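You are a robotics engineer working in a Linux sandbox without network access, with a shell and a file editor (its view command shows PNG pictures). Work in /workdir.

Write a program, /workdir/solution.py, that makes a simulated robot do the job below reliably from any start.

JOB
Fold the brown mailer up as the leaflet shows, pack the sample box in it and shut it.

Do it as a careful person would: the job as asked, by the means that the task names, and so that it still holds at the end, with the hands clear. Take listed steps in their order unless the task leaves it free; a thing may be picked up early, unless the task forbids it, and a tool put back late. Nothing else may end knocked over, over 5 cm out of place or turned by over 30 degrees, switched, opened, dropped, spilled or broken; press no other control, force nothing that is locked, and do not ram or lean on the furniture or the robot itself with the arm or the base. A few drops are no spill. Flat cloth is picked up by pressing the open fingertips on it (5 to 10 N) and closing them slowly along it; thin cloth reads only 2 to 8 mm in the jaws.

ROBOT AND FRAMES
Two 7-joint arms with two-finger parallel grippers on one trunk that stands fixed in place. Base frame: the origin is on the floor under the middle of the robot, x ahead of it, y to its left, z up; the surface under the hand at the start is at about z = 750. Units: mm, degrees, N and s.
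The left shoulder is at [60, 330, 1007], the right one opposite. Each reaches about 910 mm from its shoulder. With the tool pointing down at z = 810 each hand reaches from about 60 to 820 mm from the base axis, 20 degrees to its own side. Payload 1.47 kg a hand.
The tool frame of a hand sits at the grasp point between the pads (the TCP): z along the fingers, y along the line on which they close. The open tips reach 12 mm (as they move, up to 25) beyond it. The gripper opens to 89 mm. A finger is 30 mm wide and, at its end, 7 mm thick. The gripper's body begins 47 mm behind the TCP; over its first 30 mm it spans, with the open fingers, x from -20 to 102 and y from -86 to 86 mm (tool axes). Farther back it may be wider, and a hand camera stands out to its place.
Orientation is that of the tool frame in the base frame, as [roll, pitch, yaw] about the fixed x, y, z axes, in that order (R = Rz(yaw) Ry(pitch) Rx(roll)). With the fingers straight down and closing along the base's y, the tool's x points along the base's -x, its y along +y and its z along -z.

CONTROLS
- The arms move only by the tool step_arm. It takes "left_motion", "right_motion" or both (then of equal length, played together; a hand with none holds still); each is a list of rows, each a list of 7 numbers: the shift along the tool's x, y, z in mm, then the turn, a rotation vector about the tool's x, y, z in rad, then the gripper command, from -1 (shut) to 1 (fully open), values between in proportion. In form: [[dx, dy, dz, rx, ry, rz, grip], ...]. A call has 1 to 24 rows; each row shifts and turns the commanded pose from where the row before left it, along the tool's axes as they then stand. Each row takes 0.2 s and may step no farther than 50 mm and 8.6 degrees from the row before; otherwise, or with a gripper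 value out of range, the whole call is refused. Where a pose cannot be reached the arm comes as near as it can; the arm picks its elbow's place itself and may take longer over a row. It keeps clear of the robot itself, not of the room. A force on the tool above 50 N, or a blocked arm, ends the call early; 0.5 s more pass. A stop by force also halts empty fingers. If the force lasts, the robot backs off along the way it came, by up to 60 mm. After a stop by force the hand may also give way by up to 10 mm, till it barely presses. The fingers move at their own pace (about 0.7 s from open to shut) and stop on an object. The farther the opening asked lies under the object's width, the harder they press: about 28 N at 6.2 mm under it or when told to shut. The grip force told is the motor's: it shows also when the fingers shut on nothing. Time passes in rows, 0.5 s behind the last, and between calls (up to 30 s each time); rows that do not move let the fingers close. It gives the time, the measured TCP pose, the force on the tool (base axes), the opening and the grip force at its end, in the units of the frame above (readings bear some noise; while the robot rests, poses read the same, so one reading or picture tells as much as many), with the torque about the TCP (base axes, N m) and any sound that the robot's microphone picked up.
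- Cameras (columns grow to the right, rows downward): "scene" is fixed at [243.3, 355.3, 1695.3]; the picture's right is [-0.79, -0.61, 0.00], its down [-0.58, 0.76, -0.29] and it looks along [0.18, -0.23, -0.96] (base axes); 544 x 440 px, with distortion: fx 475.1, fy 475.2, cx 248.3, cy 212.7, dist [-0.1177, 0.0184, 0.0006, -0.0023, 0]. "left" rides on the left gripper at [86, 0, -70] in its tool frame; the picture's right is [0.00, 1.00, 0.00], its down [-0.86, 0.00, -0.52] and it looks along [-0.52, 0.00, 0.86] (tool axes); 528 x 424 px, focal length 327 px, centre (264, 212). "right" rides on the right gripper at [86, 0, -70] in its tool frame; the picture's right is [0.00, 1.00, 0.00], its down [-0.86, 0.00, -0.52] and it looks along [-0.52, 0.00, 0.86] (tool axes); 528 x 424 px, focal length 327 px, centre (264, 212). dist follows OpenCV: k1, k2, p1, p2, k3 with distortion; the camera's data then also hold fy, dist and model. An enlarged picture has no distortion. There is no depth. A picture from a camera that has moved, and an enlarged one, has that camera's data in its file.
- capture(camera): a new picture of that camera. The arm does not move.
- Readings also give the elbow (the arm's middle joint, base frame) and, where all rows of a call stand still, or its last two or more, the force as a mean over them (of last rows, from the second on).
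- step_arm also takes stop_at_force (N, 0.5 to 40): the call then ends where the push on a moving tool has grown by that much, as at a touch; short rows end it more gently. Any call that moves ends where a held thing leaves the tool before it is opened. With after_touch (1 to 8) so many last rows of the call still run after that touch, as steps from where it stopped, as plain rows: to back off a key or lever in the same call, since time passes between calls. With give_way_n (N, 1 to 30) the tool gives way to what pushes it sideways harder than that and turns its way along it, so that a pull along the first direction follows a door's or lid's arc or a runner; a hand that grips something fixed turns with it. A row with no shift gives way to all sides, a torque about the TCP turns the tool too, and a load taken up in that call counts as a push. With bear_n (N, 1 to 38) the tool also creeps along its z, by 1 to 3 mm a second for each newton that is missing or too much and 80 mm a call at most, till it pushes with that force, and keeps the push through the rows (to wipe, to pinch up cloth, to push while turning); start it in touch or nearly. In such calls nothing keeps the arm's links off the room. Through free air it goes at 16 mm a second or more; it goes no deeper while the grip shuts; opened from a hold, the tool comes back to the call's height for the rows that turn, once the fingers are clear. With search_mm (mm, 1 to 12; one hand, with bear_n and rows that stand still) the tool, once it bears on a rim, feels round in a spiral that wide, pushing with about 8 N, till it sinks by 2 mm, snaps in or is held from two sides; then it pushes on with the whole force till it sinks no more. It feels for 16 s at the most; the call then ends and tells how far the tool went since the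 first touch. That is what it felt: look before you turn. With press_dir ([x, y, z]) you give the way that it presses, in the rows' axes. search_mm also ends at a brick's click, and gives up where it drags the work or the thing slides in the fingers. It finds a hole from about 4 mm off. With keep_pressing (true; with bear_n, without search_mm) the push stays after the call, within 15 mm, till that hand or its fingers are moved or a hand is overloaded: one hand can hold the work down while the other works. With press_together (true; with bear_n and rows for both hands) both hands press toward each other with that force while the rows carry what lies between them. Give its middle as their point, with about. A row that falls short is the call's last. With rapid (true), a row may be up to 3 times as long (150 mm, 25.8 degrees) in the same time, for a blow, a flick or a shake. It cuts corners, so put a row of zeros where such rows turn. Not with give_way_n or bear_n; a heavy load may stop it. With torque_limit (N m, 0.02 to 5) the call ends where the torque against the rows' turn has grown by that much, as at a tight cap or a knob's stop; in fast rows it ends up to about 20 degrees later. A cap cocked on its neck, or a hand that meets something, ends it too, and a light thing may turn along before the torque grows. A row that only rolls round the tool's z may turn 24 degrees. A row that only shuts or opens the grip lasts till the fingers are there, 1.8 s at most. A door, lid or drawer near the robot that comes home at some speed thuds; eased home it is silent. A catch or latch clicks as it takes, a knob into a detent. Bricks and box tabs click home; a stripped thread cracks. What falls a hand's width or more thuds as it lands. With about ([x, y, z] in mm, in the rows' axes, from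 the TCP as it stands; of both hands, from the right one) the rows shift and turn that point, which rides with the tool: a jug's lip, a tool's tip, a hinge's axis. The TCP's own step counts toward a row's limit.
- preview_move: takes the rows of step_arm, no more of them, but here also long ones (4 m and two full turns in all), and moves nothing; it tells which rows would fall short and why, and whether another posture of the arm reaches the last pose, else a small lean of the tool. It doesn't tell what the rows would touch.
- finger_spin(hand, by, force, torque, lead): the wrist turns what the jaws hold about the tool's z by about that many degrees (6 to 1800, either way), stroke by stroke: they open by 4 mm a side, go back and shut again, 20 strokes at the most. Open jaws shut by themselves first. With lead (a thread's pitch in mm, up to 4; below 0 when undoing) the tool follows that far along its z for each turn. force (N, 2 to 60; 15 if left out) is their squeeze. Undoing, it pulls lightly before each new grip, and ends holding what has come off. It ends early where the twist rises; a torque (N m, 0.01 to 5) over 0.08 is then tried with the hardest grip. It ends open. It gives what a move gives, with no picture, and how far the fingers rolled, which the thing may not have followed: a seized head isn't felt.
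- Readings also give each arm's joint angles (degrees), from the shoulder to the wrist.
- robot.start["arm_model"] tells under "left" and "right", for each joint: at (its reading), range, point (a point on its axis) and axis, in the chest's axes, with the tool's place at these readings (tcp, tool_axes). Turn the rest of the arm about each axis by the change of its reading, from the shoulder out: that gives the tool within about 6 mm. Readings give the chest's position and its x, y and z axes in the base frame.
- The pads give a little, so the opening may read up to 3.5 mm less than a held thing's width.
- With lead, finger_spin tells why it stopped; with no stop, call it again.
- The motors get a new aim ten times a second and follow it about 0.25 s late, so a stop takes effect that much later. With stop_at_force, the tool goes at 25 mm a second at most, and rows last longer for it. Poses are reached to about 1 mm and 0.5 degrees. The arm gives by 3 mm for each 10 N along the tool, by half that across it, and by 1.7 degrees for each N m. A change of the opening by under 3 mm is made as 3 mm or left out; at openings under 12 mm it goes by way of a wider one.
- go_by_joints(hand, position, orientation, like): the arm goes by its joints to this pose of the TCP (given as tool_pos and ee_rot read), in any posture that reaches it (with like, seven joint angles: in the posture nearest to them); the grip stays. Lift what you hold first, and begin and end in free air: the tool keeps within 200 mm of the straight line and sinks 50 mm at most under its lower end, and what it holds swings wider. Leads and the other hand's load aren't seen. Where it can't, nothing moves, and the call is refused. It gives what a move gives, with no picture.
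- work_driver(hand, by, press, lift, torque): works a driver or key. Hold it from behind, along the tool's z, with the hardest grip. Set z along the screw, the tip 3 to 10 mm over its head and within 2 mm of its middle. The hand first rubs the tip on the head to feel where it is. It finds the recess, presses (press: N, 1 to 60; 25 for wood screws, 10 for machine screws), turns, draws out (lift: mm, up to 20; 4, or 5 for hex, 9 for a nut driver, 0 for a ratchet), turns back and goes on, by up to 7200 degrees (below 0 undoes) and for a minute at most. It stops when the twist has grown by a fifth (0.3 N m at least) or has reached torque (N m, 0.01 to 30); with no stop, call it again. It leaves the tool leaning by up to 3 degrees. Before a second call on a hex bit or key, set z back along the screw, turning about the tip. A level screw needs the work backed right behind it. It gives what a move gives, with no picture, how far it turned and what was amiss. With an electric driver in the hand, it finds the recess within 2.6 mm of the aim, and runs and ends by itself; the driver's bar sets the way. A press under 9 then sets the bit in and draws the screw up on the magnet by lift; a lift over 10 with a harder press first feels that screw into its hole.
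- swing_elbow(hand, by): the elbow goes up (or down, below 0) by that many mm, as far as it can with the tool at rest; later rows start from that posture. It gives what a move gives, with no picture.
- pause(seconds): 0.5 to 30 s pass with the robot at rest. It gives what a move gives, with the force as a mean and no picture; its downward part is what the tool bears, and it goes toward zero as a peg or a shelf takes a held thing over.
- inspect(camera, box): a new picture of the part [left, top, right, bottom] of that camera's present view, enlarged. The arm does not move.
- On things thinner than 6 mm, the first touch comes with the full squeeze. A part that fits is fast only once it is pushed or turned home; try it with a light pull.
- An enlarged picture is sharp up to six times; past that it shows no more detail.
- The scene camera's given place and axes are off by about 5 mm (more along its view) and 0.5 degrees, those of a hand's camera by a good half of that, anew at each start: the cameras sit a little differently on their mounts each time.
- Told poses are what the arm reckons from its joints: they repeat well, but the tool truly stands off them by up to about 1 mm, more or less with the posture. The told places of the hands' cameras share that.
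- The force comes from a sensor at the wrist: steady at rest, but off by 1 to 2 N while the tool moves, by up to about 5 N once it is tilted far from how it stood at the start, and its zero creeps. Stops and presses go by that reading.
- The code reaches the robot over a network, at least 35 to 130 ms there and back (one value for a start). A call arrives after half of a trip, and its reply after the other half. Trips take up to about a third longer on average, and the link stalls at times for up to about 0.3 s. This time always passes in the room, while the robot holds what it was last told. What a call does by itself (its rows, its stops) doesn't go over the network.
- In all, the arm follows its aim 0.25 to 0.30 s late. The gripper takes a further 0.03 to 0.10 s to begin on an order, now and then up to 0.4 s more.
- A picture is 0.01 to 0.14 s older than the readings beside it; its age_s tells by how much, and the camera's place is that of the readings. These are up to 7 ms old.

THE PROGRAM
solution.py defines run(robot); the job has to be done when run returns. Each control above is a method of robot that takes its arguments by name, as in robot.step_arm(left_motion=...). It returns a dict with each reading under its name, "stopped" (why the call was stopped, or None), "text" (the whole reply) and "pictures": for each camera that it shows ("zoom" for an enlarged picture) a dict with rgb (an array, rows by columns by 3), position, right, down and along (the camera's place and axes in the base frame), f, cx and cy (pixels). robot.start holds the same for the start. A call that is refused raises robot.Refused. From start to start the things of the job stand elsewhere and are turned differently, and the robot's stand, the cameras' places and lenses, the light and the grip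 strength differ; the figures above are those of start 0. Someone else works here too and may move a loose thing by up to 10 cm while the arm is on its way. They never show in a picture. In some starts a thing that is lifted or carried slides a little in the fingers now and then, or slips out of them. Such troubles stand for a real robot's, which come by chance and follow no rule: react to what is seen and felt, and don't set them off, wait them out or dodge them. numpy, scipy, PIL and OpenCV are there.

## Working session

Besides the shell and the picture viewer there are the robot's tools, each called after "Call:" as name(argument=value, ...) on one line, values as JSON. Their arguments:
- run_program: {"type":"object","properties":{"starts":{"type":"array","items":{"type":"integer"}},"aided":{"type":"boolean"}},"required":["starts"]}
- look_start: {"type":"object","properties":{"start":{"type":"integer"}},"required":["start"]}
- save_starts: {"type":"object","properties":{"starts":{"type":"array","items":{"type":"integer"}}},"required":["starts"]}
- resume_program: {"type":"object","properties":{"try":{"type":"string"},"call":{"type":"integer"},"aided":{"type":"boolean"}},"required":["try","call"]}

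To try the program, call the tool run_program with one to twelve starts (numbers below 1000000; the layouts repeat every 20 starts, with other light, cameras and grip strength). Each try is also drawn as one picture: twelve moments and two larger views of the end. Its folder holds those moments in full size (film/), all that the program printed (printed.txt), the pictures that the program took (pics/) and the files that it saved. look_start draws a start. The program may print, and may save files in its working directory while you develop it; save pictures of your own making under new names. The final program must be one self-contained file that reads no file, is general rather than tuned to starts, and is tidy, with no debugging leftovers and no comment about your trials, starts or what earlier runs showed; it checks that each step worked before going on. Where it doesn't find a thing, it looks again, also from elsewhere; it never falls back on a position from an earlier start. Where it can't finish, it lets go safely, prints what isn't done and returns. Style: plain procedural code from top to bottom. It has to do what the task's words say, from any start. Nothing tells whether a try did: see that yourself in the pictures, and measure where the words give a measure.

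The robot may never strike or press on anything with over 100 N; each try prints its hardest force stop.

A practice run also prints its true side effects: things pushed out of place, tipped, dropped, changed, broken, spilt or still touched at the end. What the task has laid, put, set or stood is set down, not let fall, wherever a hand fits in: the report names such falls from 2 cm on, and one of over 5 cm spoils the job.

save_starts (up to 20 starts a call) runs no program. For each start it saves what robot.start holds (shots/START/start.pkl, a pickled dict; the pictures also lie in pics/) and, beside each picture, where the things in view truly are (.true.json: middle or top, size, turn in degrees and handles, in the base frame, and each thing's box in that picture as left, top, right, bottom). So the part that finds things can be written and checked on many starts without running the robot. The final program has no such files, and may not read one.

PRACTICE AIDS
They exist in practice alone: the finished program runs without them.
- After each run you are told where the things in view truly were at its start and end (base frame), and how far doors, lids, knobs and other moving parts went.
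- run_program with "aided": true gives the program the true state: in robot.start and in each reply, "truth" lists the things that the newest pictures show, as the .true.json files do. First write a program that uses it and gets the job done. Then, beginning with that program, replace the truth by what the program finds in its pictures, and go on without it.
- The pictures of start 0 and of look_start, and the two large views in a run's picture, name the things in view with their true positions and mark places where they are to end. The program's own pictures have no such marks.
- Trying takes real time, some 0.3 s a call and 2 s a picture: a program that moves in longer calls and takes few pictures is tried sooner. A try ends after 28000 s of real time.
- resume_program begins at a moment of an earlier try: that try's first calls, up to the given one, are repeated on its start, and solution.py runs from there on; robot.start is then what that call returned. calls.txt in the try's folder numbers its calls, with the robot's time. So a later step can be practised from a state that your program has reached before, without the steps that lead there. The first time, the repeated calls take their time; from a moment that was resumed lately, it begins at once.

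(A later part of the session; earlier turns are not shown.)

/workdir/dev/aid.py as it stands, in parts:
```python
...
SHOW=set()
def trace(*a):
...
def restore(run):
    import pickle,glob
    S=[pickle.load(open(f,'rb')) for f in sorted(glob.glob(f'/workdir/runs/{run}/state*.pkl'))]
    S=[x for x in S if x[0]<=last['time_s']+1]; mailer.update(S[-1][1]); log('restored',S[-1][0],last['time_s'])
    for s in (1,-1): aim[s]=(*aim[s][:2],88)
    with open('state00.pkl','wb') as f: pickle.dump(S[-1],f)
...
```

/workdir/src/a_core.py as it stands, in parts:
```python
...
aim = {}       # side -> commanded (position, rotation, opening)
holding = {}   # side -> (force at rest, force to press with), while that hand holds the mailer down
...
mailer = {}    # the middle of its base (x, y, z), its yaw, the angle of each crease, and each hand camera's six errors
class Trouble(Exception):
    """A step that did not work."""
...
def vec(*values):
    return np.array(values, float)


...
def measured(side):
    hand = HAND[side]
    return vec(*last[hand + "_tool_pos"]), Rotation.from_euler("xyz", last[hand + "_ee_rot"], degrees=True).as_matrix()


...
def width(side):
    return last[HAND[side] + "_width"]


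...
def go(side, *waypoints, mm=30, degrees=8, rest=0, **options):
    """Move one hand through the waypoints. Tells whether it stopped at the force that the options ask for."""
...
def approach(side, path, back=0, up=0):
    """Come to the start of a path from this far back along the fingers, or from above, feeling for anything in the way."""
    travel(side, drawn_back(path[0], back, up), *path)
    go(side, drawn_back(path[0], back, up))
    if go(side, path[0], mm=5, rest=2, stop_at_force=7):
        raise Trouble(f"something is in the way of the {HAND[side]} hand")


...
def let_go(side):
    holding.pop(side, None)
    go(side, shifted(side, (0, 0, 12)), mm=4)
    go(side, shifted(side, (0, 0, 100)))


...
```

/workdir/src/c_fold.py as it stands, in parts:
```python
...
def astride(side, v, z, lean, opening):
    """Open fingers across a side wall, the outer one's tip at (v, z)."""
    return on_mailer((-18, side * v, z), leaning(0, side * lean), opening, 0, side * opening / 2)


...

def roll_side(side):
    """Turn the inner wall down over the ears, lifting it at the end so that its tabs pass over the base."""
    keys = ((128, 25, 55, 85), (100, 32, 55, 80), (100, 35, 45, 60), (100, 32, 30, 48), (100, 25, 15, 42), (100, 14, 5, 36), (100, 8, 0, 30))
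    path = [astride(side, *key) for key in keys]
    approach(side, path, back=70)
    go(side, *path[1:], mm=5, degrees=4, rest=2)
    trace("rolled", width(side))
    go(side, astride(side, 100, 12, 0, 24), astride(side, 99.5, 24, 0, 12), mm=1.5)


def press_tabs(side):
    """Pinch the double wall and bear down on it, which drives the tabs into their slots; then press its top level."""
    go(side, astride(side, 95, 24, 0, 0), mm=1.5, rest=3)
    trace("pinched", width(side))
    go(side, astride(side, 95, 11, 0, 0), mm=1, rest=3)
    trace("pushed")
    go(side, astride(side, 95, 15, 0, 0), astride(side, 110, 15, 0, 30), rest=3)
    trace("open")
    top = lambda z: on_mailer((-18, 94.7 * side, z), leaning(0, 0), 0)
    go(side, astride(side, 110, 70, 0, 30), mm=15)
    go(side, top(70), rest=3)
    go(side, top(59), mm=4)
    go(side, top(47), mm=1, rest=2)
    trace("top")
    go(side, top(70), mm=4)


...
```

```bash
cd /workdir && grep -n "STEP lock" -A14 runs/074_start73/log.txt | head -50; cat runs/076_start73/log.txt; tail -30 solution.py; sed -n 420,436p runs/074_start73/calls.txt | cut -c1-140
```

```text
52:842s STEP lock the left side d-0,0,1,0|lFE=97 lBE=96 rFE=97 rBE=95|
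53-873s push -0.5 d-0,0,-0,0|F=92 B=88 lFE=97 lBE=96 rFE=97 rBE=95|L-0.1,9.0,4.0 R-1.6,-1.1,25.5
54-876s under d-0,0,-0,0|F=92 B=88 lO=1 lW=2 lI=2 lFE=97 lBE=96 rFE=97 rBE=95|L0.5,8.5,1.0 R-1.6,-1.3,25.6
55-  ! stopped in row 3 (left hand): the held thing left the tool; the commanded pose is now the measured one
56-899s prefold d1,0,-0,0|F=92 B=88 lO=90 lW=70 lI=36 lFE=97 lBE=96 rFE=97 rBE=95|L-0.2,1.2,3.6 R-1.5,-0.9,25.4
57-  ! stopped in row 10 (left hand): the held thing left the tool; the commanded pose is now the measured one
58-927s raised d1,0,-0,0|F=92 B=88 lO=51 lW=43 lI=17 lFE=97 lBE=96 rFE=97 rBE=95|R-1.0,-0.9,25.3
59-944s rolled 47.7 d1,0,-0,0|F=92 B=92 lO=84 lI=127 lFE=96 lBE=102 rFE=97 rBE=95|L-2.0,2.9,20.0 R-0.7,-0.6,24.9
60-  ! stopped in row 7 (right hand): the force on the tool passed its limit at 50 N (the readings are from after the stop); the commanded pose is now the measured one
61-960s pinched 9.3 d-0,-1,3,0|F=92 B=90 lO=91 lW=56 lI=123 lFE=90 lBE=90 rFE=97 rBE=95|L-0.6,-0.2,0.6 R-0.0,0.5,-0.7
62-964s pushed d-0,-1,-0,0|F=92 B=90 lO=90 lW=60 lI=120 lFE=90 lBE=90 rFE=97 rBE=95|L-6.5,9.9,28.3 R-0.1,0.6,-0.7
63-966s open d-0,1,-0,0|F=92 B=90 lO=89 lW=44 lI=117 lFE=90 lBE=90 rFE=96 rBE=95|L-0.6,-0.8,1.1 R-0.1,0.6,-0.6
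64-973s top d-9,-2,18,0 tilt18|F=92 B=89 lO=90 lW=59 lI=121 lFE=90 lBE=90 rFE=96 rBE=95|L-5.0,2.2,10.6 R-0.1,0.7,-0.6
65-987s look13 387 d-0.2,-1.4,-0.4,-0.0 F=90/92 B=79/80 lO=35/45 lW=63/-4 lI=22/84 lFE=96/89 lBE=93/88 rFE=96/96 rBE=96
66:987s STEP lock the left side d-0,-1,-0,-0|F=92 B=80 lO=45 lW=-4 lI=84 lFE=89 lBE=88 rI=1 rFE=96 rG=-1|R-0.1,0.8,-0.7
67-1023s push -0.3 d-0,-0,-0,-0|F=92 B=80 lO=45 lW=-4 lI=84 lFE=89 lBE=88 rW=1 rFE=96 rBE=-6 rG=-1|L-0.6,-0.0,0.6 R-0.9,-0.5,21.4
68-1026s under d-0,-0,-0,-0|F=92 B=80 lO=45 lW=-4 lI=84 lFE=89 lBE=88 rW=1 rFE=96 rBE=-6 rG=-1|R-0.9,-0.5,21.4
69-1042s prefold d-0,-0,-0,-0|F=92 B=80 lO=52 lW=4 lI=84 lFE=89 lBE=88 rW=1 rFE=96 rBE=-6|R-0.8,-0.2,21.2
70-1062s raised d-0,-0,-0,-0|F=92 B=80 lO=42 lW=1 lI=79 lFE=89 lBE=88 rW=1 rFE=95 rBE=-6|R-0.6,-0.2,21.2
71-1079s rolled 30.3 d-0,-0,-0,-0|F=92 B=80 lO=90 lW=27 lI=126 lFE=91 lBE=90 rW=1 rFE=95 rBE=-6|L-0.6,-1.7,1.0 R-0.7,0.2,21.1
72-1087s pinched 9.3 d-0,-0,1,-0|F=92 B=81 lO=90 lW=57 lI=122 lFE=90 lBE=90 rFE=95 rG=-1|R-0.1,0.9,-0.8
73-1091s pushed d-0,-0,-0,-0|F=92 B=82 lO=90 lW=60 lI=119 lFE=90 lBE=90 rFE=95 rBE=-6 rG=-1|L-8.4,6.7,31.6 R-0.1,0.9,-0.8
74-1093s open d-0,4,-0,-0|F=92 B=82 lO=89 lW=43 lI=116 lFE=90 lBE=89 rFE=95 rBE=-6 rG=-1|L-0.4,-0.8,0.8 R-0.1,0.9,-0.8
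75-1101s top d-9,-1,18,-0 tilt18|F=92 B=82 lO=90 lW=59 lI=120 lFE=90 lBE=90 rFE=95 rG=-1|L-5.8,1.1,10.0 R-0.1,0.8,-0.8
76-1115s look14 230 d-0.7,-1.2,-0.4,-0.2 F=90/92 B=81/81 lO=51/50 lW=11/17 lI=88/84 lFE=96/90 lBE=93/87 rFE=96/95 rBE=96/-9
77:1115s STEP lock the left side d-1,-1,-0,-0|F=92 B=81 lO=50 lW=17 lI=84 lFE=90 lBE=87 rFE=95 rBE=-9 rG=-1|R-0.1,0.7,-0.6
78-1150s push -0.2 d-1,-1,-0,-0|F=92 B=81 lO=50 lW=17 lI=84 lFE=90 lBE=87 rW=1 rFE=95 rBE=-9 rG=-1|L-0.5,-0.1,0.9 R-0.8,-0.1,21.1
79-1153s under d-1,-1,-0,-0|F=92 B=81 lO=50 lW=17 lI=84 lFE=90 lBE=87 rW=1 rFE=95 rBE=-9 rG=-1|L-0.5,-0.1,0.6 R-0.7,-0.1,21.1
80-1169s prefold d-1,-1,-0,-0|F=92 B=81 lO=50 lW=18 lI=84 lFE=90 lBE=87 rW=1 rFE=95 rBE=-9|R-0.8,0.0,21.1
81-1190s raised d0,-1,-0,-0|F=92 B=81 lO=50 lW=18 lI=84 lFE=90 lBE=87 rFE=95 rBE=-9|L-0.4,0.1,0.7 R-0.7,0.0,21.1
82-1190s recover the left hand cannot reach its work d0,-1,-0,-0|F=92 B=81 lO=50 lW=18 lI=84 lFE=90 lBE=87 rFE=95 rBE=-9|L-0.4,0.1,0.7 R-0.7,0.0,21.1
83-  ! ['right hand out of reach, approached as far as the arm can: row 1 (row 1: the arm would meet the other arm; short by 19.0 mm and 0.0 degrees)']
84-1206s recover the right hand cannot reach its pose d0,-1,-0,-0|F=92 B=81 lI=84 lFE=90 lBE=87 rI=1 rFE=91 rBE=-9 rG=-1|R-0.2,0.8,-1.0
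85-  ! ['right hand out of reach, approached as far as the arm can: row 1 (row 1: the arm would meet the other arm; short by 4.0 mm and 0.0 degrees)']
86-1221s look15 290 d0.1,-0.2,-0.4,-0.0 F=90 B=81 lO=46/50 lW=27/18 lI=77/84 lFE=96/90 lBE=93/87 rFE=96/91 rBE=96/-9
87:1221s STEP lock the left side d0,-0,-0,-0|lO=50 lW=18 lI=84 lFE=90 lBE=87 rI=1 rFE=91 rBE=-9 rG=-1|R-0.5,0.7,-0.7
88-1256s push -0.2 d0,-0,-0,-0|F=91 B=81 lO=50 lW=18 lI=84 lFE=90 lBE=87 rFE=91 rBE=-9 rG=-1|L-0.7,-0.3,0.6 R-0.2,-0.9,22.0
89-1259s under d0,-0,-0,-0|F=91 B=81 lO=50 lW=18 lI=84 lFE=90 lBE=87 rFE=91 rBE=-9 rG=-1|L-0.7,-0.4,0.7 R-0.1,-0.9,22.0
90-1275s prefold d-0,1,-0,-0|F=91 B=81 lO=50 lW=18 lI=84 lFE=90 lBE=87 rFE=91 rBE=-8|R-0.2,-0.7,22.0
91-1296s raised d-0,1,-0,-0|F=91 B=81 lO=50 lW=18 lI=84 lFE=90 lBE=87 rFE=91 rBE=-8|R0.0,-0.5,22.1
92-1296s recover the left hand cannot reach its work d-0,1,-0,-0|F=91 B=81 lO=50 lW=18 lI=84 lFE=90 lBE=87 rFE=91 rBE=-8|R0.0,-0.5,22.1
93-  ! ['right hand out of reach, approached as far as the arm can: row 1 (row 1: the arm would meet the other arm; short by 19.0 mm and 0.0 degrees)']
94-1312s recover the right hand cannot reach its pose d-0,1,-0,-0|F=91 B=81 lI=84 lFE=90 lBE=87 rI=1 rFE=89 rBE=-8 rG=-1|R0.0,0.5,-0.7
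95-  ! ['right hand out of reach, approached as far as the arm can: row 1 (row 1: the arm would meet the other arm; short by 4.0 mm and 0.0 degrees)']
96-1327s look16 291 d-0.0,0.2,-0.4,0.1 F=90 B=81 lO=47/50 lW=27/18 lI=76/84 lFE=96/90 lBE=93/87 rFE=96/89 rBE=96/-8
97-1327s recover could not lock the left side d-0,0,-0,0|lO=50 lW=18 lI=84 lFE=90 lBE=87 rI=1 rFE=89 rBE=-8 rG=-1|R0.0,0.7,-0.6
restored 841.7 938.2
941s row 62.4 /54 [-0.1  4.8 -0.8] d1,0,-0,0|B=88 lO=66 lW=56 lI=36|L-1.3,12.4,1.2 R-0.8,-1.1,25.8
944s row 46.8 /36 [ 0.2 -3.2  6. ] d1,0,-0,0|B=91 lO=84 lW=1 lI=126|L-2.6,-2.1,13.2 R-1.0,-1.6,25.7
    KEPT[0]+=1
    with open('look%02d.pkl'%KEPT[0],'wb') as f: pickle.dump(dict(views=[{k:v for k,v in w.items() if k in('rgb','position','right','down','along','f','cx','cy','side')} for w in views],expected=expected,mailer=dict(mailer),truth=dict(TRUTH),fresh=list(FRESH),time=last['time_s']),f)
def restore(run):
    import pickle,glob
    S=[pickle.load(open(f,'rb')) for f in sorted(glob.glob(f'/workdir/runs/{run}/state*.pkl'))]
    S=[x for x in S if x[0]<=last['time_s']+1]; mailer.update(S[-1][1]); log('restored',S[-1][0],last['time_s'])
    for s in (1,-1): aim[s]=(*aim[s][:2],88)
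    with open('state00.pkl','wb') as f: pickle.dump(S[-1],f)
def compare(count):
    import pickle
    with open('state%02d.pkl'%KEPT[0],'wb') as f: pickle.dump((last['time_s'],dict(mailer)),f)
    t=TRUTH.get('brown mailer'); s=''
    if t:
        d=in_mailer(vec(*t['centre'])); s=f"d{d[0]:.1f},{d[1]:.1f},{d[2]-1:.1f},{wrap(t['yaw']+90-mailer['yaw']):.1f} "
    log('%.0fs look%02d'%(last['time_s'],KEPT[0]),count,s+' '.join(f"{v}={mailer[k]:.0f}"+(f"/{TRUTH[k]['now']:.0f}" if k in FRESH else '') for k,v in SHORT.items() if abs(mailer[k])>2.5 or k in FRESH and abs(TRUTH[k]['now'])>2.5))
do_job=run
def run(r):
    begin(r)
    try:
        restore('074_start73')
        SHOW.update({'lO','lW','lI','B'})
        keys = ((128, 25, 55, 85), (100, 32, 55, 80), (100, 35, 45, 60), (100, 32, 30, 48), (100, 25, 15, 42), (100, 14, 5, 36), (100, 8, 0, 30))
        path = [astride(1, *key) for key in keys]
        aim[1]=path[0]; aim[-1]=(*aim[-1][:2],0)
        P=split(aim[1],path[1:],5,4)
        P=[(p[0],p[1],P[max(i-2,0)][2]) for i,p in enumerate(P)]
        for part in (P[:13],P[13:]):
            rep=noted(machine.step_arm(left_motion=rows(aim[1],part))); aim[1]=part[-1]
            trace('row',width(1),'/%.0f'%part[-1][2],measured(1)[0]-part[-1][0])
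    except Trouble as e: log('TROUBLE',e); trace('end')
420 920.6 s step_arm
421 922.0 s step_arm
422 923.2 s step_arm
423 924.7 s step_arm
424 926.7 s step_arm
425 928.4 s step_arm
426 930.4 s go_by_joints
427 932.4 s step_arm
428 934.4 s step_arm
429 938.2 s step_arm
430 943.6 s step_arm
431 945.5 s step_arm
432 947.1 s pause
433 949.0 s step_arm
434 950.6 s step_arm
435 952.0 s step_arm
436 955.0 s step_arm
```

```bash
cd /workdir && cp -r src bak/src_076 && python - <<'E'
import re
p='src/c_fold.py'; s=open(p).read()
old=s[s.index('def roll_side(side):'):s.index('def press_tabs')]
new='''def roll_side(side):
    """Turn the inner wall down over the ears, lifting it at the end so that its tabs pass over the base."""
    keys = ((128, 25, 55, 86), (100, 41, 55, 86), (100, 40, 55, 54), (100, 37, 42, 50), (100, 32, 30, 47), (100, 25, 15, 42), (100, 14, 5, 36), (100, 8, 0, 30))
    path = [astride(side, *key) for key in keys]
    approach(side, path, back=70)
    go(side, path[1], mm=5, rest=2)
    trace("upright", width(side))
    go(side, path[2], mm=2, rest=4)
    trace("narrow", width(side))
    go(side, *path[3:], mm=5, degrees=4, rest=2)
    trace("rolled", width(side))
    if width(side) > 36:
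        raise Trouble("the inner wall is stuck on the ears")
    go(side, astride(side, 100, 12, 0, 24), astride(side, 99.5, 24, 0, 12), mm=1.5)


'''
open(p,'w').write(s.replace(old,new))
E
dev/mk <<'E'
restore('074_start73')
SHOW.update({'lO','lW','lI','B'})
aim[-1]=(*aim[-1][:2],0); holding[-1]=vec(0,0,0),20
aim[1]=(*aim[1][:2],0)
keys = ((128, 25, 55, 86), (100, 41, 55, 86), (100, 40, 55, 54), (100, 37, 42, 50), (100, 32, 30, 47), (100, 25, 15, 42), (100, 14, 5, 36), (100, 8, 0, 30))
path = [astride(1, *key) for key in keys]
approach(1, path, back=70)
for k,p in zip(keys[1:],path[1:]):
    go(1,p,mm=2 if k[3]==54 else 5,degrees=4,rest=2); trace('key',k,width(1),measured(1)[0]-p[0])
go(1, astride(1, 100, 12, 0, 24), astride(1, 99.5, 24, 0, 12), mm=1.5)
trace('lifted',width(1))
let_go(-1); press_tabs(1)
E
```

```text
(no output)
```

Call:
resume_program(try="074_start73", call=424, aided=true)

```text
start 73: the program ran to its end; ended at 981 s after 23 calls; force stops 0; side effects: none; picture: runs/077_start73/film.png
truly, at the start (base frame, mm): brown mailer middle [385.0, 144.0, 751.0], turned -17.0 degrees; sample box middle [545.0, -68.0, 763.0], turned -155.0 degrees; brown mailer inside top [386.0, 148.0, 753.0], turned -17.0 degrees; brown mailer right front ear middle [476.0, 31.0, 751.0], turned to -0.0 degrees (shut 90.0, open 0.0); brown mailer front wall middle [361.0, 64.0, 751.0], turned to 0.0 degrees (shut 90.0, open 0.0); brown mailer right outer wall middle [504.0, 108.0, 751.0], turned to -0.0 degrees (shut 90.0, open 0.0); brown mailer right wall top middle [533.0, 99.0, 751.0], turned to 0.0 degrees (shut 90.0, open 0.0); brown mailer right inner wall middle [561.0, 91.0, 751.0], turned to 0.0 degrees (shut 90.0, open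 0.0); brown mailer tuck flap middle [454.0, 376.0, 751.0], turned to -0.0 degrees (shut 90.0, open 0.0); brown mailer left lid wing middle [331.0, 333.0, 751.0], turned to 0.0 degrees (shut 90.0, open 0.0); brown mailer left front ear middle [247.0, 100.0, 751.0], turned to -0.0 degrees (shut 90.0, open 0.0); brown mailer right back ear middle [523.0, 188.0, 751.0], turned to 0.0 degrees (shut 90.0, open 0.0)
truly, at the end (base frame, mm): brown mailer middle [379.0, -1.0, 751.0], turned -89.0 degrees; brown mailer inside top [383.0, -1.0, 753.0], turned -89.0 degrees; brown mailer left wall top middle [377.0, 94.0, 805.0], turned to 88.7 degrees (shut 90.0, open 0.0); brown mailer left inner wall middle [377.0, 90.0, 779.0], turned to 90.5 degrees (shut 90.0, open 0.0); brown mailer left outer wall middle [377.0, 97.0, 778.0], turned to 89.5 degrees (shut 90.0, open 0.0); brown mailer left lid wing middle [437.0, 106.0, 861.0], turned to 0.2 degrees (shut 90.0, open 0.0); brown mailer lid middle [439.0, 0.0, 859.0], turned to 0.4 degrees (shut 90.0, open 0.0); brown mailer tuck flap middle [440.0, 0.0, 937.0], turned to -0.0 degrees (shut 90.0, open 0.0); brown mailer front wall middle [323.0, -2.0, 778.0], turned to 91.3 degrees (shut 90.0, open 0.0); brown mailer right lid wing middle [440.0, -107.0, 861.0], turned to 0.1 degrees (shut 90.0, open 0.0); brown mailer right front ear middle [349.0, -94.0, 776.0], turned to 96.6 degrees (shut 90.0, open 0.0); brown mailer back wall middle [436.0, -1.0, 778.0], turned to 88.1 degrees (shut 90.0, open 0.0); brown mailer right back ear middle [413.0, -94.0, 777.0], turned to 95.0 degrees (shut 90.0, open 0.0); brown mailer right outer wall middle [381.0, -126.0, 752.0], turned to 0.3 degrees (shut 90.0, open 0.0); brown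 mailer right wall top middle [382.0, -156.0, 752.0], turned to -0.6 degrees (shut 90.0, open 0.0); brown mailer right inner wall middle [382.0, -186.0, 752.0], turned to 0.6 degrees (shut 90.0, open 0.0)
truly, parts that move: brown mailer right front ear turns from 90 (shut) to 0 (open) degrees: -0 at the start, -58.9 to 162.5 on the way, 96.6 at the end; brown mailer front wall turns from 90 (shut) to 0 (open) degrees: 0 at the start, 0 to 154.9 on the way, 91.3 at the end; brown mailer right outer wall turns from 90 (shut) to 0 (open) degrees: -0 at the start, -0 to 0.5 on the way, 0.3 at the end; brown mailer right wall top turns from 90 (shut) to 0 (open) degrees: 0 at the start, -0.8 to 0.4 on the way, -0.6 at the end; brown mailer right inner wall turns from 90 (shut) to 0 (open) degrees: 0 at the start, 0 to 0.9 on the way, 0.6 at the end; brown mailer tuck flap turns from 90 (shut) to 0 (open) degrees: -0 at the start, -0 to -0 on the way, -0 at the end; brown mailer left lid wing turns from 90 (shut) to 0 (open) degrees: 0 at the start, 0 to 0.5 on the way, 0.2 at the end; brown mailer left front ear turns from 90 (shut) to 0 (open) degrees: -0 at the start, -58.9 to 162 on the way, 89.9 at the end
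```

```bash
cd /workdir && cat $(ls -d runs/* | tail -1)/log.txt
```

```text
restored 841.7 926.7
941s key (100, 41, 55, 86) 86.4 [-0.3  0.   0.2] d1,0,-0,0|B=88 lO=89 lW=43 lI=17|L-0.2,1.9,0.1 R-0.9,-0.7,25.3
944s key (100, 40, 55, 54) 54.0 [-0.2  0.1 -0. ] d1,0,-0,0|B=88 lO=89 lW=43 lI=17|L-0.8,1.9,0.8 R-0.9,-0.7,25.3
946s key (100, 37, 42, 50) 51.3 [-0.1 -0.1  0.3] d1,0,-0,0|B=88 lO=88 lW=53 lI=19|L-0.6,0.8,0.8 R-0.9,-0.5,25.2
947s key (100, 32, 30, 47) 45.6 [-0.6 -0.   0.6] d1,0,-0,0|B=88 lO=90 lW=66 lI=27|L-0.1,1.1,2.2 R-0.8,-0.3,25.1
949s key (100, 25, 15, 42) 42.3 [-0.4 -0.2  0.1] d1,0,-0,0|B=88 lO=90 lW=90 lI=30|L-1.1,-0.1,2.0 R-0.8,-0.4,25.1
951s key (100, 14, 5, 36) 35.1 [0.4 0.3 1. ] d1,0,-0,0|B=88 lO=91 lW=99 lI=44|L-0.8,0.5,4.1 R-0.8,-0.5,25.1
952s key (100, 8, 0, 30) 29.1 [-0.3  0.5  1.1] d1,0,-0,0|B=88 lO=90 lW=99 lI=57|L-1.0,1.4,3.9 R-0.8,-0.5,25.1
956s lifted 12.9 d1,0,-0,0|B=88 lO=89 lW=71 lI=103|L-1.4,3.0,-3.9 R-1.1,-1.0,25.6
965s pinched 9.3 d-0,0,1,0|B=88 lO=90 lW=70 lI=110|R-0.1,0.5,-0.7
   ~ heard: click, click
969s pushed d1,0,-0,0|B=88 lO=90 lW=80 lI=100|L-6.8,8.5,27.4 R-0.1,0.5,-0.7
971s open d1,0,-0,0|B=88 lO=90 lW=80 lI=99|R-0.2,0.5,-0.8
979s top d1,0,-0,0|B=88 lO=91 lW=90 lI=90|L-7.0,6.3,23.1 R-0.1,0.5,-0.8
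```

```bash
cd /workdir && dev/mk <<'E'
restore('074_start73')
SHOW.update({'lO','lW','lI','B'})
aim[-1]=(*aim[-1][:2],0); holding[-1]=vec(0,0,0),20
aim[1]=(*aim[1][:2],0)
mailer['y']+=2
_rows=rows
def late(start,poses):
    o=[start[2]]*3+[p[2] for p in poses]
    return _rows(start,[(p[0],p[1],o[i] if i<len(poses)-1 else p[2]) for i,p in enumerate(poses)])
globals()['rows']=late
roll_side(1)
globals()['rows']=_rows
trace('lifted',width(1))
let_go(-1); press_tabs(1)
E
```

```text
(no output)
```

Call:
resume_program(try="074_start73", call=424, aided=true)

```text
start 73: the program ran to its end; ended at 979 s after 23 calls; force stops 0; side effects: none; picture: runs/078_start73/film.png
truly, at the start (base frame, mm): brown mailer middle [385.0, 144.0, 751.0], turned -17.0 degrees; sample box middle [545.0, -68.0, 763.0], turned -155.0 degrees; brown mailer inside top [386.0, 148.0, 753.0], turned -17.0 degrees; brown mailer right front ear middle [476.0, 31.0, 751.0], turned to -0.0 degrees (shut 90.0, open 0.0); brown mailer front wall middle [361.0, 64.0, 751.0], turned to 0.0 degrees (shut 90.0, open 0.0); brown mailer right outer wall middle [504.0, 108.0, 751.0], turned to -0.0 degrees (shut 90.0, open 0.0); brown mailer right wall top middle [533.0, 99.0, 751.0], turned to 0.0 degrees (shut 90.0, open 0.0); brown mailer right inner wall middle [561.0, 91.0, 751.0], turned to 0.0 degrees (shut 90.0, open 0.0); brown mailer tuck flap middle [454.0, 376.0, 751.0], turned to -0.0 degrees (shut 90.0, open 0.0); brown mailer left lid wing middle [331.0, 333.0, 751.0], turned to 0.0 degrees (shut 90.0, open 0.0); brown mailer left front ear middle [247.0, 100.0, 751.0], turned to -0.0 degrees (shut 90.0, open 0.0); brown mailer right back ear middle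 [523.0, 188.0, 751.0], turned to 0.0 degrees (shut 90.0, open 0.0)
truly, at the end (base frame, mm): brown mailer middle [379.0, 0.0, 751.0], turned -89.0 degrees; brown mailer inside top [383.0, 0.0, 753.0], turned -89.0 degrees; brown mailer left wall top middle [378.0, 95.0, 805.0], turned to 86.1 degrees (shut 90.0, open 0.0); brown mailer left inner wall middle [378.0, 91.0, 779.0], turned to 93.1 degrees (shut 90.0, open 0.0); brown mailer left outer wall middle [378.0, 98.0, 778.0], turned to 89.5 degrees (shut 90.0, open 0.0); brown mailer left front ear middle [347.0, 94.0, 776.0], turned to 89.5 degrees (shut 90.0, open 0.0); brown mailer left lid wing middle [437.0, 107.0, 861.0], turned to 0.2 degrees (shut 90.0, open 0.0); brown mailer left back ear middle [410.0, 95.0, 777.0], turned to 89.5 degrees (shut 90.0, open 0.0); brown mailer lid middle [439.0, 1.0, 859.0], turned to 0.5 degrees (shut 90.0, open 0.0); brown mailer tuck flap middle [441.0, 1.0, 937.0], turned to -0.0 degrees (shut 90.0, open 0.0); brown mailer front wall middle [323.0, -1.0, 778.0], turned to 91.2 degrees (shut 90.0, open 0.0); brown mailer right lid wing middle [440.0, -106.0, 861.0], turned to 0.1 degrees (shut 90.0, open 0.0); brown mailer right front ear middle [349.0, -93.0, 776.0], turned to 96.7 degrees (shut 90.0, open 0.0); brown mailer back wall middle [437.0, 0.0, 778.0], turned to 88.1 degrees (shut 90.0, open 0.0); brown mailer right back ear middle [413.0, -93.0, 777.0], turned to 95.1 degrees (shut 90.0, open 0.0); brown mailer right outer wall middle [381.0, -125.0, 752.0], turned to 0.1 degrees (shut 90.0, open 0.0)
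truly, parts that move: brown mailer right front ear turns from 90 (shut) to 0 (open) degrees: -0 at the start, -0 to 96.8 on the way, 96.7 at the end; brown mailer front wall turns from 90 (shut) to 0 (open) degrees: 0 at the start, 0 to 91.6 on the way, 91.2 at the end; brown mailer right outer wall turns from 90 (shut) to 0 (open) degrees: -0 at the start, -0 to 0.1 on the way, 0.1 at the end; brown mailer right wall top turns from 90 (shut) to 0 (open) degrees: 0 at the start, 0 to 0 on the way, 0 at the end; brown mailer right inner wall turns from 90 (shut) to 0 (open) degrees: 0 at the start, 0 to 0 on the way, 0 at the end; brown mailer tuck flap turns from 90 (shut) to 0 (open) degrees: -0 at the start, -0 to -0 on the way, -0 at the end; brown mailer left lid wing turns from 90 (shut) to 0 (open) degrees: 0 at the start, 0 to 0.2 on the way, 0.2 at the end; brown mailer left front ear turns from 90 (shut) to 0 (open) degrees: -0 at the start, -0 to 96.6 on the way, 89.5 at the end
```

```bash
cd /workdir && cat $(ls -d runs/* | tail -1)/log.txt
```

```text
restored 841.7 926.7
941s upright 86.4 d1,-2,-0,0|B=88 lO=86 lW=43 lI=17|L-0.6,1.9,-0.3 R-0.9,-0.7,25.3
945s narrow 54.3 d1,-2,-0,0|B=88 lO=85 lW=43 lI=17|L-0.7,1.9,-0.3 R-0.9,-0.7,25.3
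950s rolled 30.0 d1,-2,-0,0|B=88 lO=89 lW=98 lI=58|L-0.2,-2.3,0.6 R-0.9,-0.5,25.2
  ! stopped in row 13 (left hand): the held thing left the tool; the commanded pose is now the measured one
959s lifted 10.8 d1,-1,-0,0|B=88 lO=90 lW=70 lI=108|R-0.6,-0.1,17.3
964s pinched 9.3 d1,-1,-0,0|B=88 lO=90 lW=72 lI=109|L-2.2,-0.4,3.1 R-0.3,0.5,-0.9
   ~ heard: click, click
968s pushed d1,-1,-0,0|B=88 lO=90 lW=80 lI=100|L-6.6,5.6,29.1 R-0.3,0.5,-0.9
970s open d1,-1,-0,0|B=88 lO=90 lW=81 lI=98|L-0.6,-0.1,0.6 R-0.1,0.4,-0.8
978s top d1,-1,-0,0|B=88 lO=90 lW=87 lI=94|L-4.7,3.3,20.0 R-0.1,0.5,-0.8
```

```bash
cd /workdir && grep -l "not in the fingers" runs/*/log.txt; for f in $(grep -l "not in the fingers" runs/*/log.txt); do echo == $f; grep -n "carried\|not in the fingers\|set down\|left the tool.*right\|heard: th" $f | cut -c1-110; done; echo; grep -h "carried" runs/0[67]*/log.txt | awk '{print $3}' | sort -n | uniq -c; grep -h "set down" runs/0[67]*/log.txt | sed 's/ d-\?[0-9]*,.*//' | awk '{print $NF}' | sort -n | uniq -c; cat dev/drop.py
```

```text
runs/061_start27/log.txt
runs/063_start51/log.txt
runs/069_start57/log.txt
runs/069_start59/log.txt
runs/070_start62/log.txt
runs/070_start78/log.txt
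== runs/061_start27/log.txt
3:20s carried 44.0 d83,19,0,46||
4:20s recover the sample box is not in the fingers d83,19,0,46||
7:47s carried 51.2 d83,19,0,46||
8:54s set down [ 388.1 -411.4  756.2] d83,19,0,46||
== runs/063_start51/log.txt
3:32s carried 43.9 d-3,338,0,-25||
4:32s recover the sample box is not in the fingers d-3,338,0,-25||
7:72s carried 51.2 d-3,338,0,-25||
8:80s set down [ 399.7 -411.8  756.6] d-3,338,0,-25||
95:1288s carried 51.2 d-0,-1,0,1|F=91 B=89 Lid=-36 lO=90 lW=89 lI=91 lFE=90 lBE=90 rO=90 rW=88 rI=91 rBE=90 rG
96:1296s set down [418.7   0.3 760.5] d-0,-1,0,1|F=91 B=89 Lid=-36 lO=90 lW=89 lI=91 lFE=90 lBE=90 lG=97 rO=90
== runs/069_start57/log.txt
4:32s carried 43.6 d570,117,0,46||
5:32s recover the sample box is not in the fingers d570,117,0,46||
8:64s carried 51.3 d570,117,0,46||
9:72s set down [ 428.5 -412.1  757.4] d570,117,0,46||
98:1382s carried 50.8 d-1,-1,-0,1|F=90 B=89 Lid=-36 lO=90 lW=86 lI=93 lFE=90 lBE=90 rO=90 rW=88 rI=91 rFE=90 r
99:1390s set down [484.7   3.  760.5] d-1,-1,-0,1|F=90 B=89 Lid=-36 lO=90 lW=86 lI=93 lFE=90 lBE=90 rO=90 rW=8
== runs/069_start59/log.txt
3:40s carried 51.9 d460,231,0,81||
4:48s set down [ 399.2 -411.8  756.5] d460,231,0,81||
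93:   ~ heard: thud
95:1377s carried 44.1 d1,-1,-0,0|F=90 B=90 Lid=-37 lO=90 lW=89 lI=90 lFE=90 lG=96 rO=90 rW=88 rI=91 rFE=90 rG=
96:1377s recover the sample box is not in the fingers d1,-1,-0,0|F=90 B=90 Lid=-37 lO=90 lW=89 lI=90 lFE=90 lG
102:1416s carried 51.3 d1,-1,-0,1|F=90 B=90 Lid=-37 lO=90 lW=89 lI=90 lFE=90 lBE=90 lG=96 rO=90 rW=88 rI=91 rF
103:1424s set down [420.8   0.3 760.8] d1,-1,-0,1|F=90 B=90 Lid=-37 lO=90 lW=89 lI=90 lFE=90 lBE=90 lG=96 rO=9
== runs/070_start62/log.txt
3:26s carried 43.7 d349,30,0,-1||
4:26s recover the sample box is not in the fingers d349,30,0,-1||
7:56s carried 50.9 d349,30,0,-1||
8:64s set down [ 399.7 -411.8  756.9] d349,30,0,-1||R-0.2,-0.2,1.0
93:1278s carried 50.9 d-0,-0,-1,-0|F=90 B=89 Lid=-37 lO=90 lW=88 lI=92 lFE=90 lBE=90 rO=90 rW=88 rI=91 rFE=90 
94:1286s set down [385.8   0.  761.4] d-0,-0,-1,-0|F=90 B=89 Lid=-37 lO=90 lW=88 lI=92 lFE=90 lBE=90 rO=90 rW=
== runs/070_start78/log.txt
3:29s carried 44.4 d593,237,0,64||
4:29s recover the sample box is not in the fingers d593,237,0,64||
7:64s carried 51.1 d593,237,0,64||R-0.4,0.1,-0.7
8:73s set down [ 424.  -412.8  756.9] d593,237,0,64||
96:1414s carried 51.1 d-0,0,-0,-0|F=90 B=90 Lid=-36 lO=90 lW=87 lI=92 lFE=90 lBE=90 rO=90 rW=87 rI=92 rFE=90 r
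97:1422s set down [488.8  -2.2 760.7] d-0,0,-0,-0|F=90 B=90 Lid=-36 lO=90 lW=87 lI=92 lFE=90 lBE=90 rO=90 rW=8

      1 43.6
      1 43.7
      1 43.9
      1 44.0
      1 44.1
      1 44.4
      3 50.7
      7 50.8
      4 50.9
     23 51.1
     18 51.2
      5 51.3
      1 51.9
      6 ]
      1 756.2]
      3 756.5]
      3 756.6]
      3 756.8]
      3 756.9]
      1 757.1]
      4 757.2]
      1 757.3]
      3 757.4]
      4 757.5]
      2 757.6]
      2 757.8]
      3 757.9]
      1 758.2]
      1 759.7]
      2 759.9]
      1 760.1]
      2 760.2]
      3 760.5]
      2 760.6]
      3 760.7]
      2 760.8]
      2 760.9]
      1 761.1]
      1 761.4]
      1 761.6]
restore('070_start92'); SHOW.add('Lid')
g=globals(); real=g['carry_sample']; state=[0]
def fake(sample,way):
    if state[0]: return real(sample,way)
    state[0]=1
    _go=g['go']
    def go2(side,*w,**k):
        q=in_mailer(w[0][0])
        if side==-1 and 47<width(-1)<55 and abs(q[1])<5 and abs(q[0]+35)<3:
            _go(-1,(w[0][0]+turn('z',mailer['yaw'])@vec(0,V,0),*w[0][1:]),mm=15); set_opening(-1,60); wait(1); snap('scene'); snap('right')
            log('dropped',TRUTH['sample box']); g['go']=_go; raise Trouble('dropped')
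        return _go(side,*w,**k)
    g['go']=go2
    real(sample,way)
g['carry_sample']=fake
try: pack()
except Trouble as t: log('TROUBLE',t)
log('end',TRUTH['sample box'])
```

```bash
cd /workdir && echo "do_job(r)" | dev/mk
```

```text
(no output)
```

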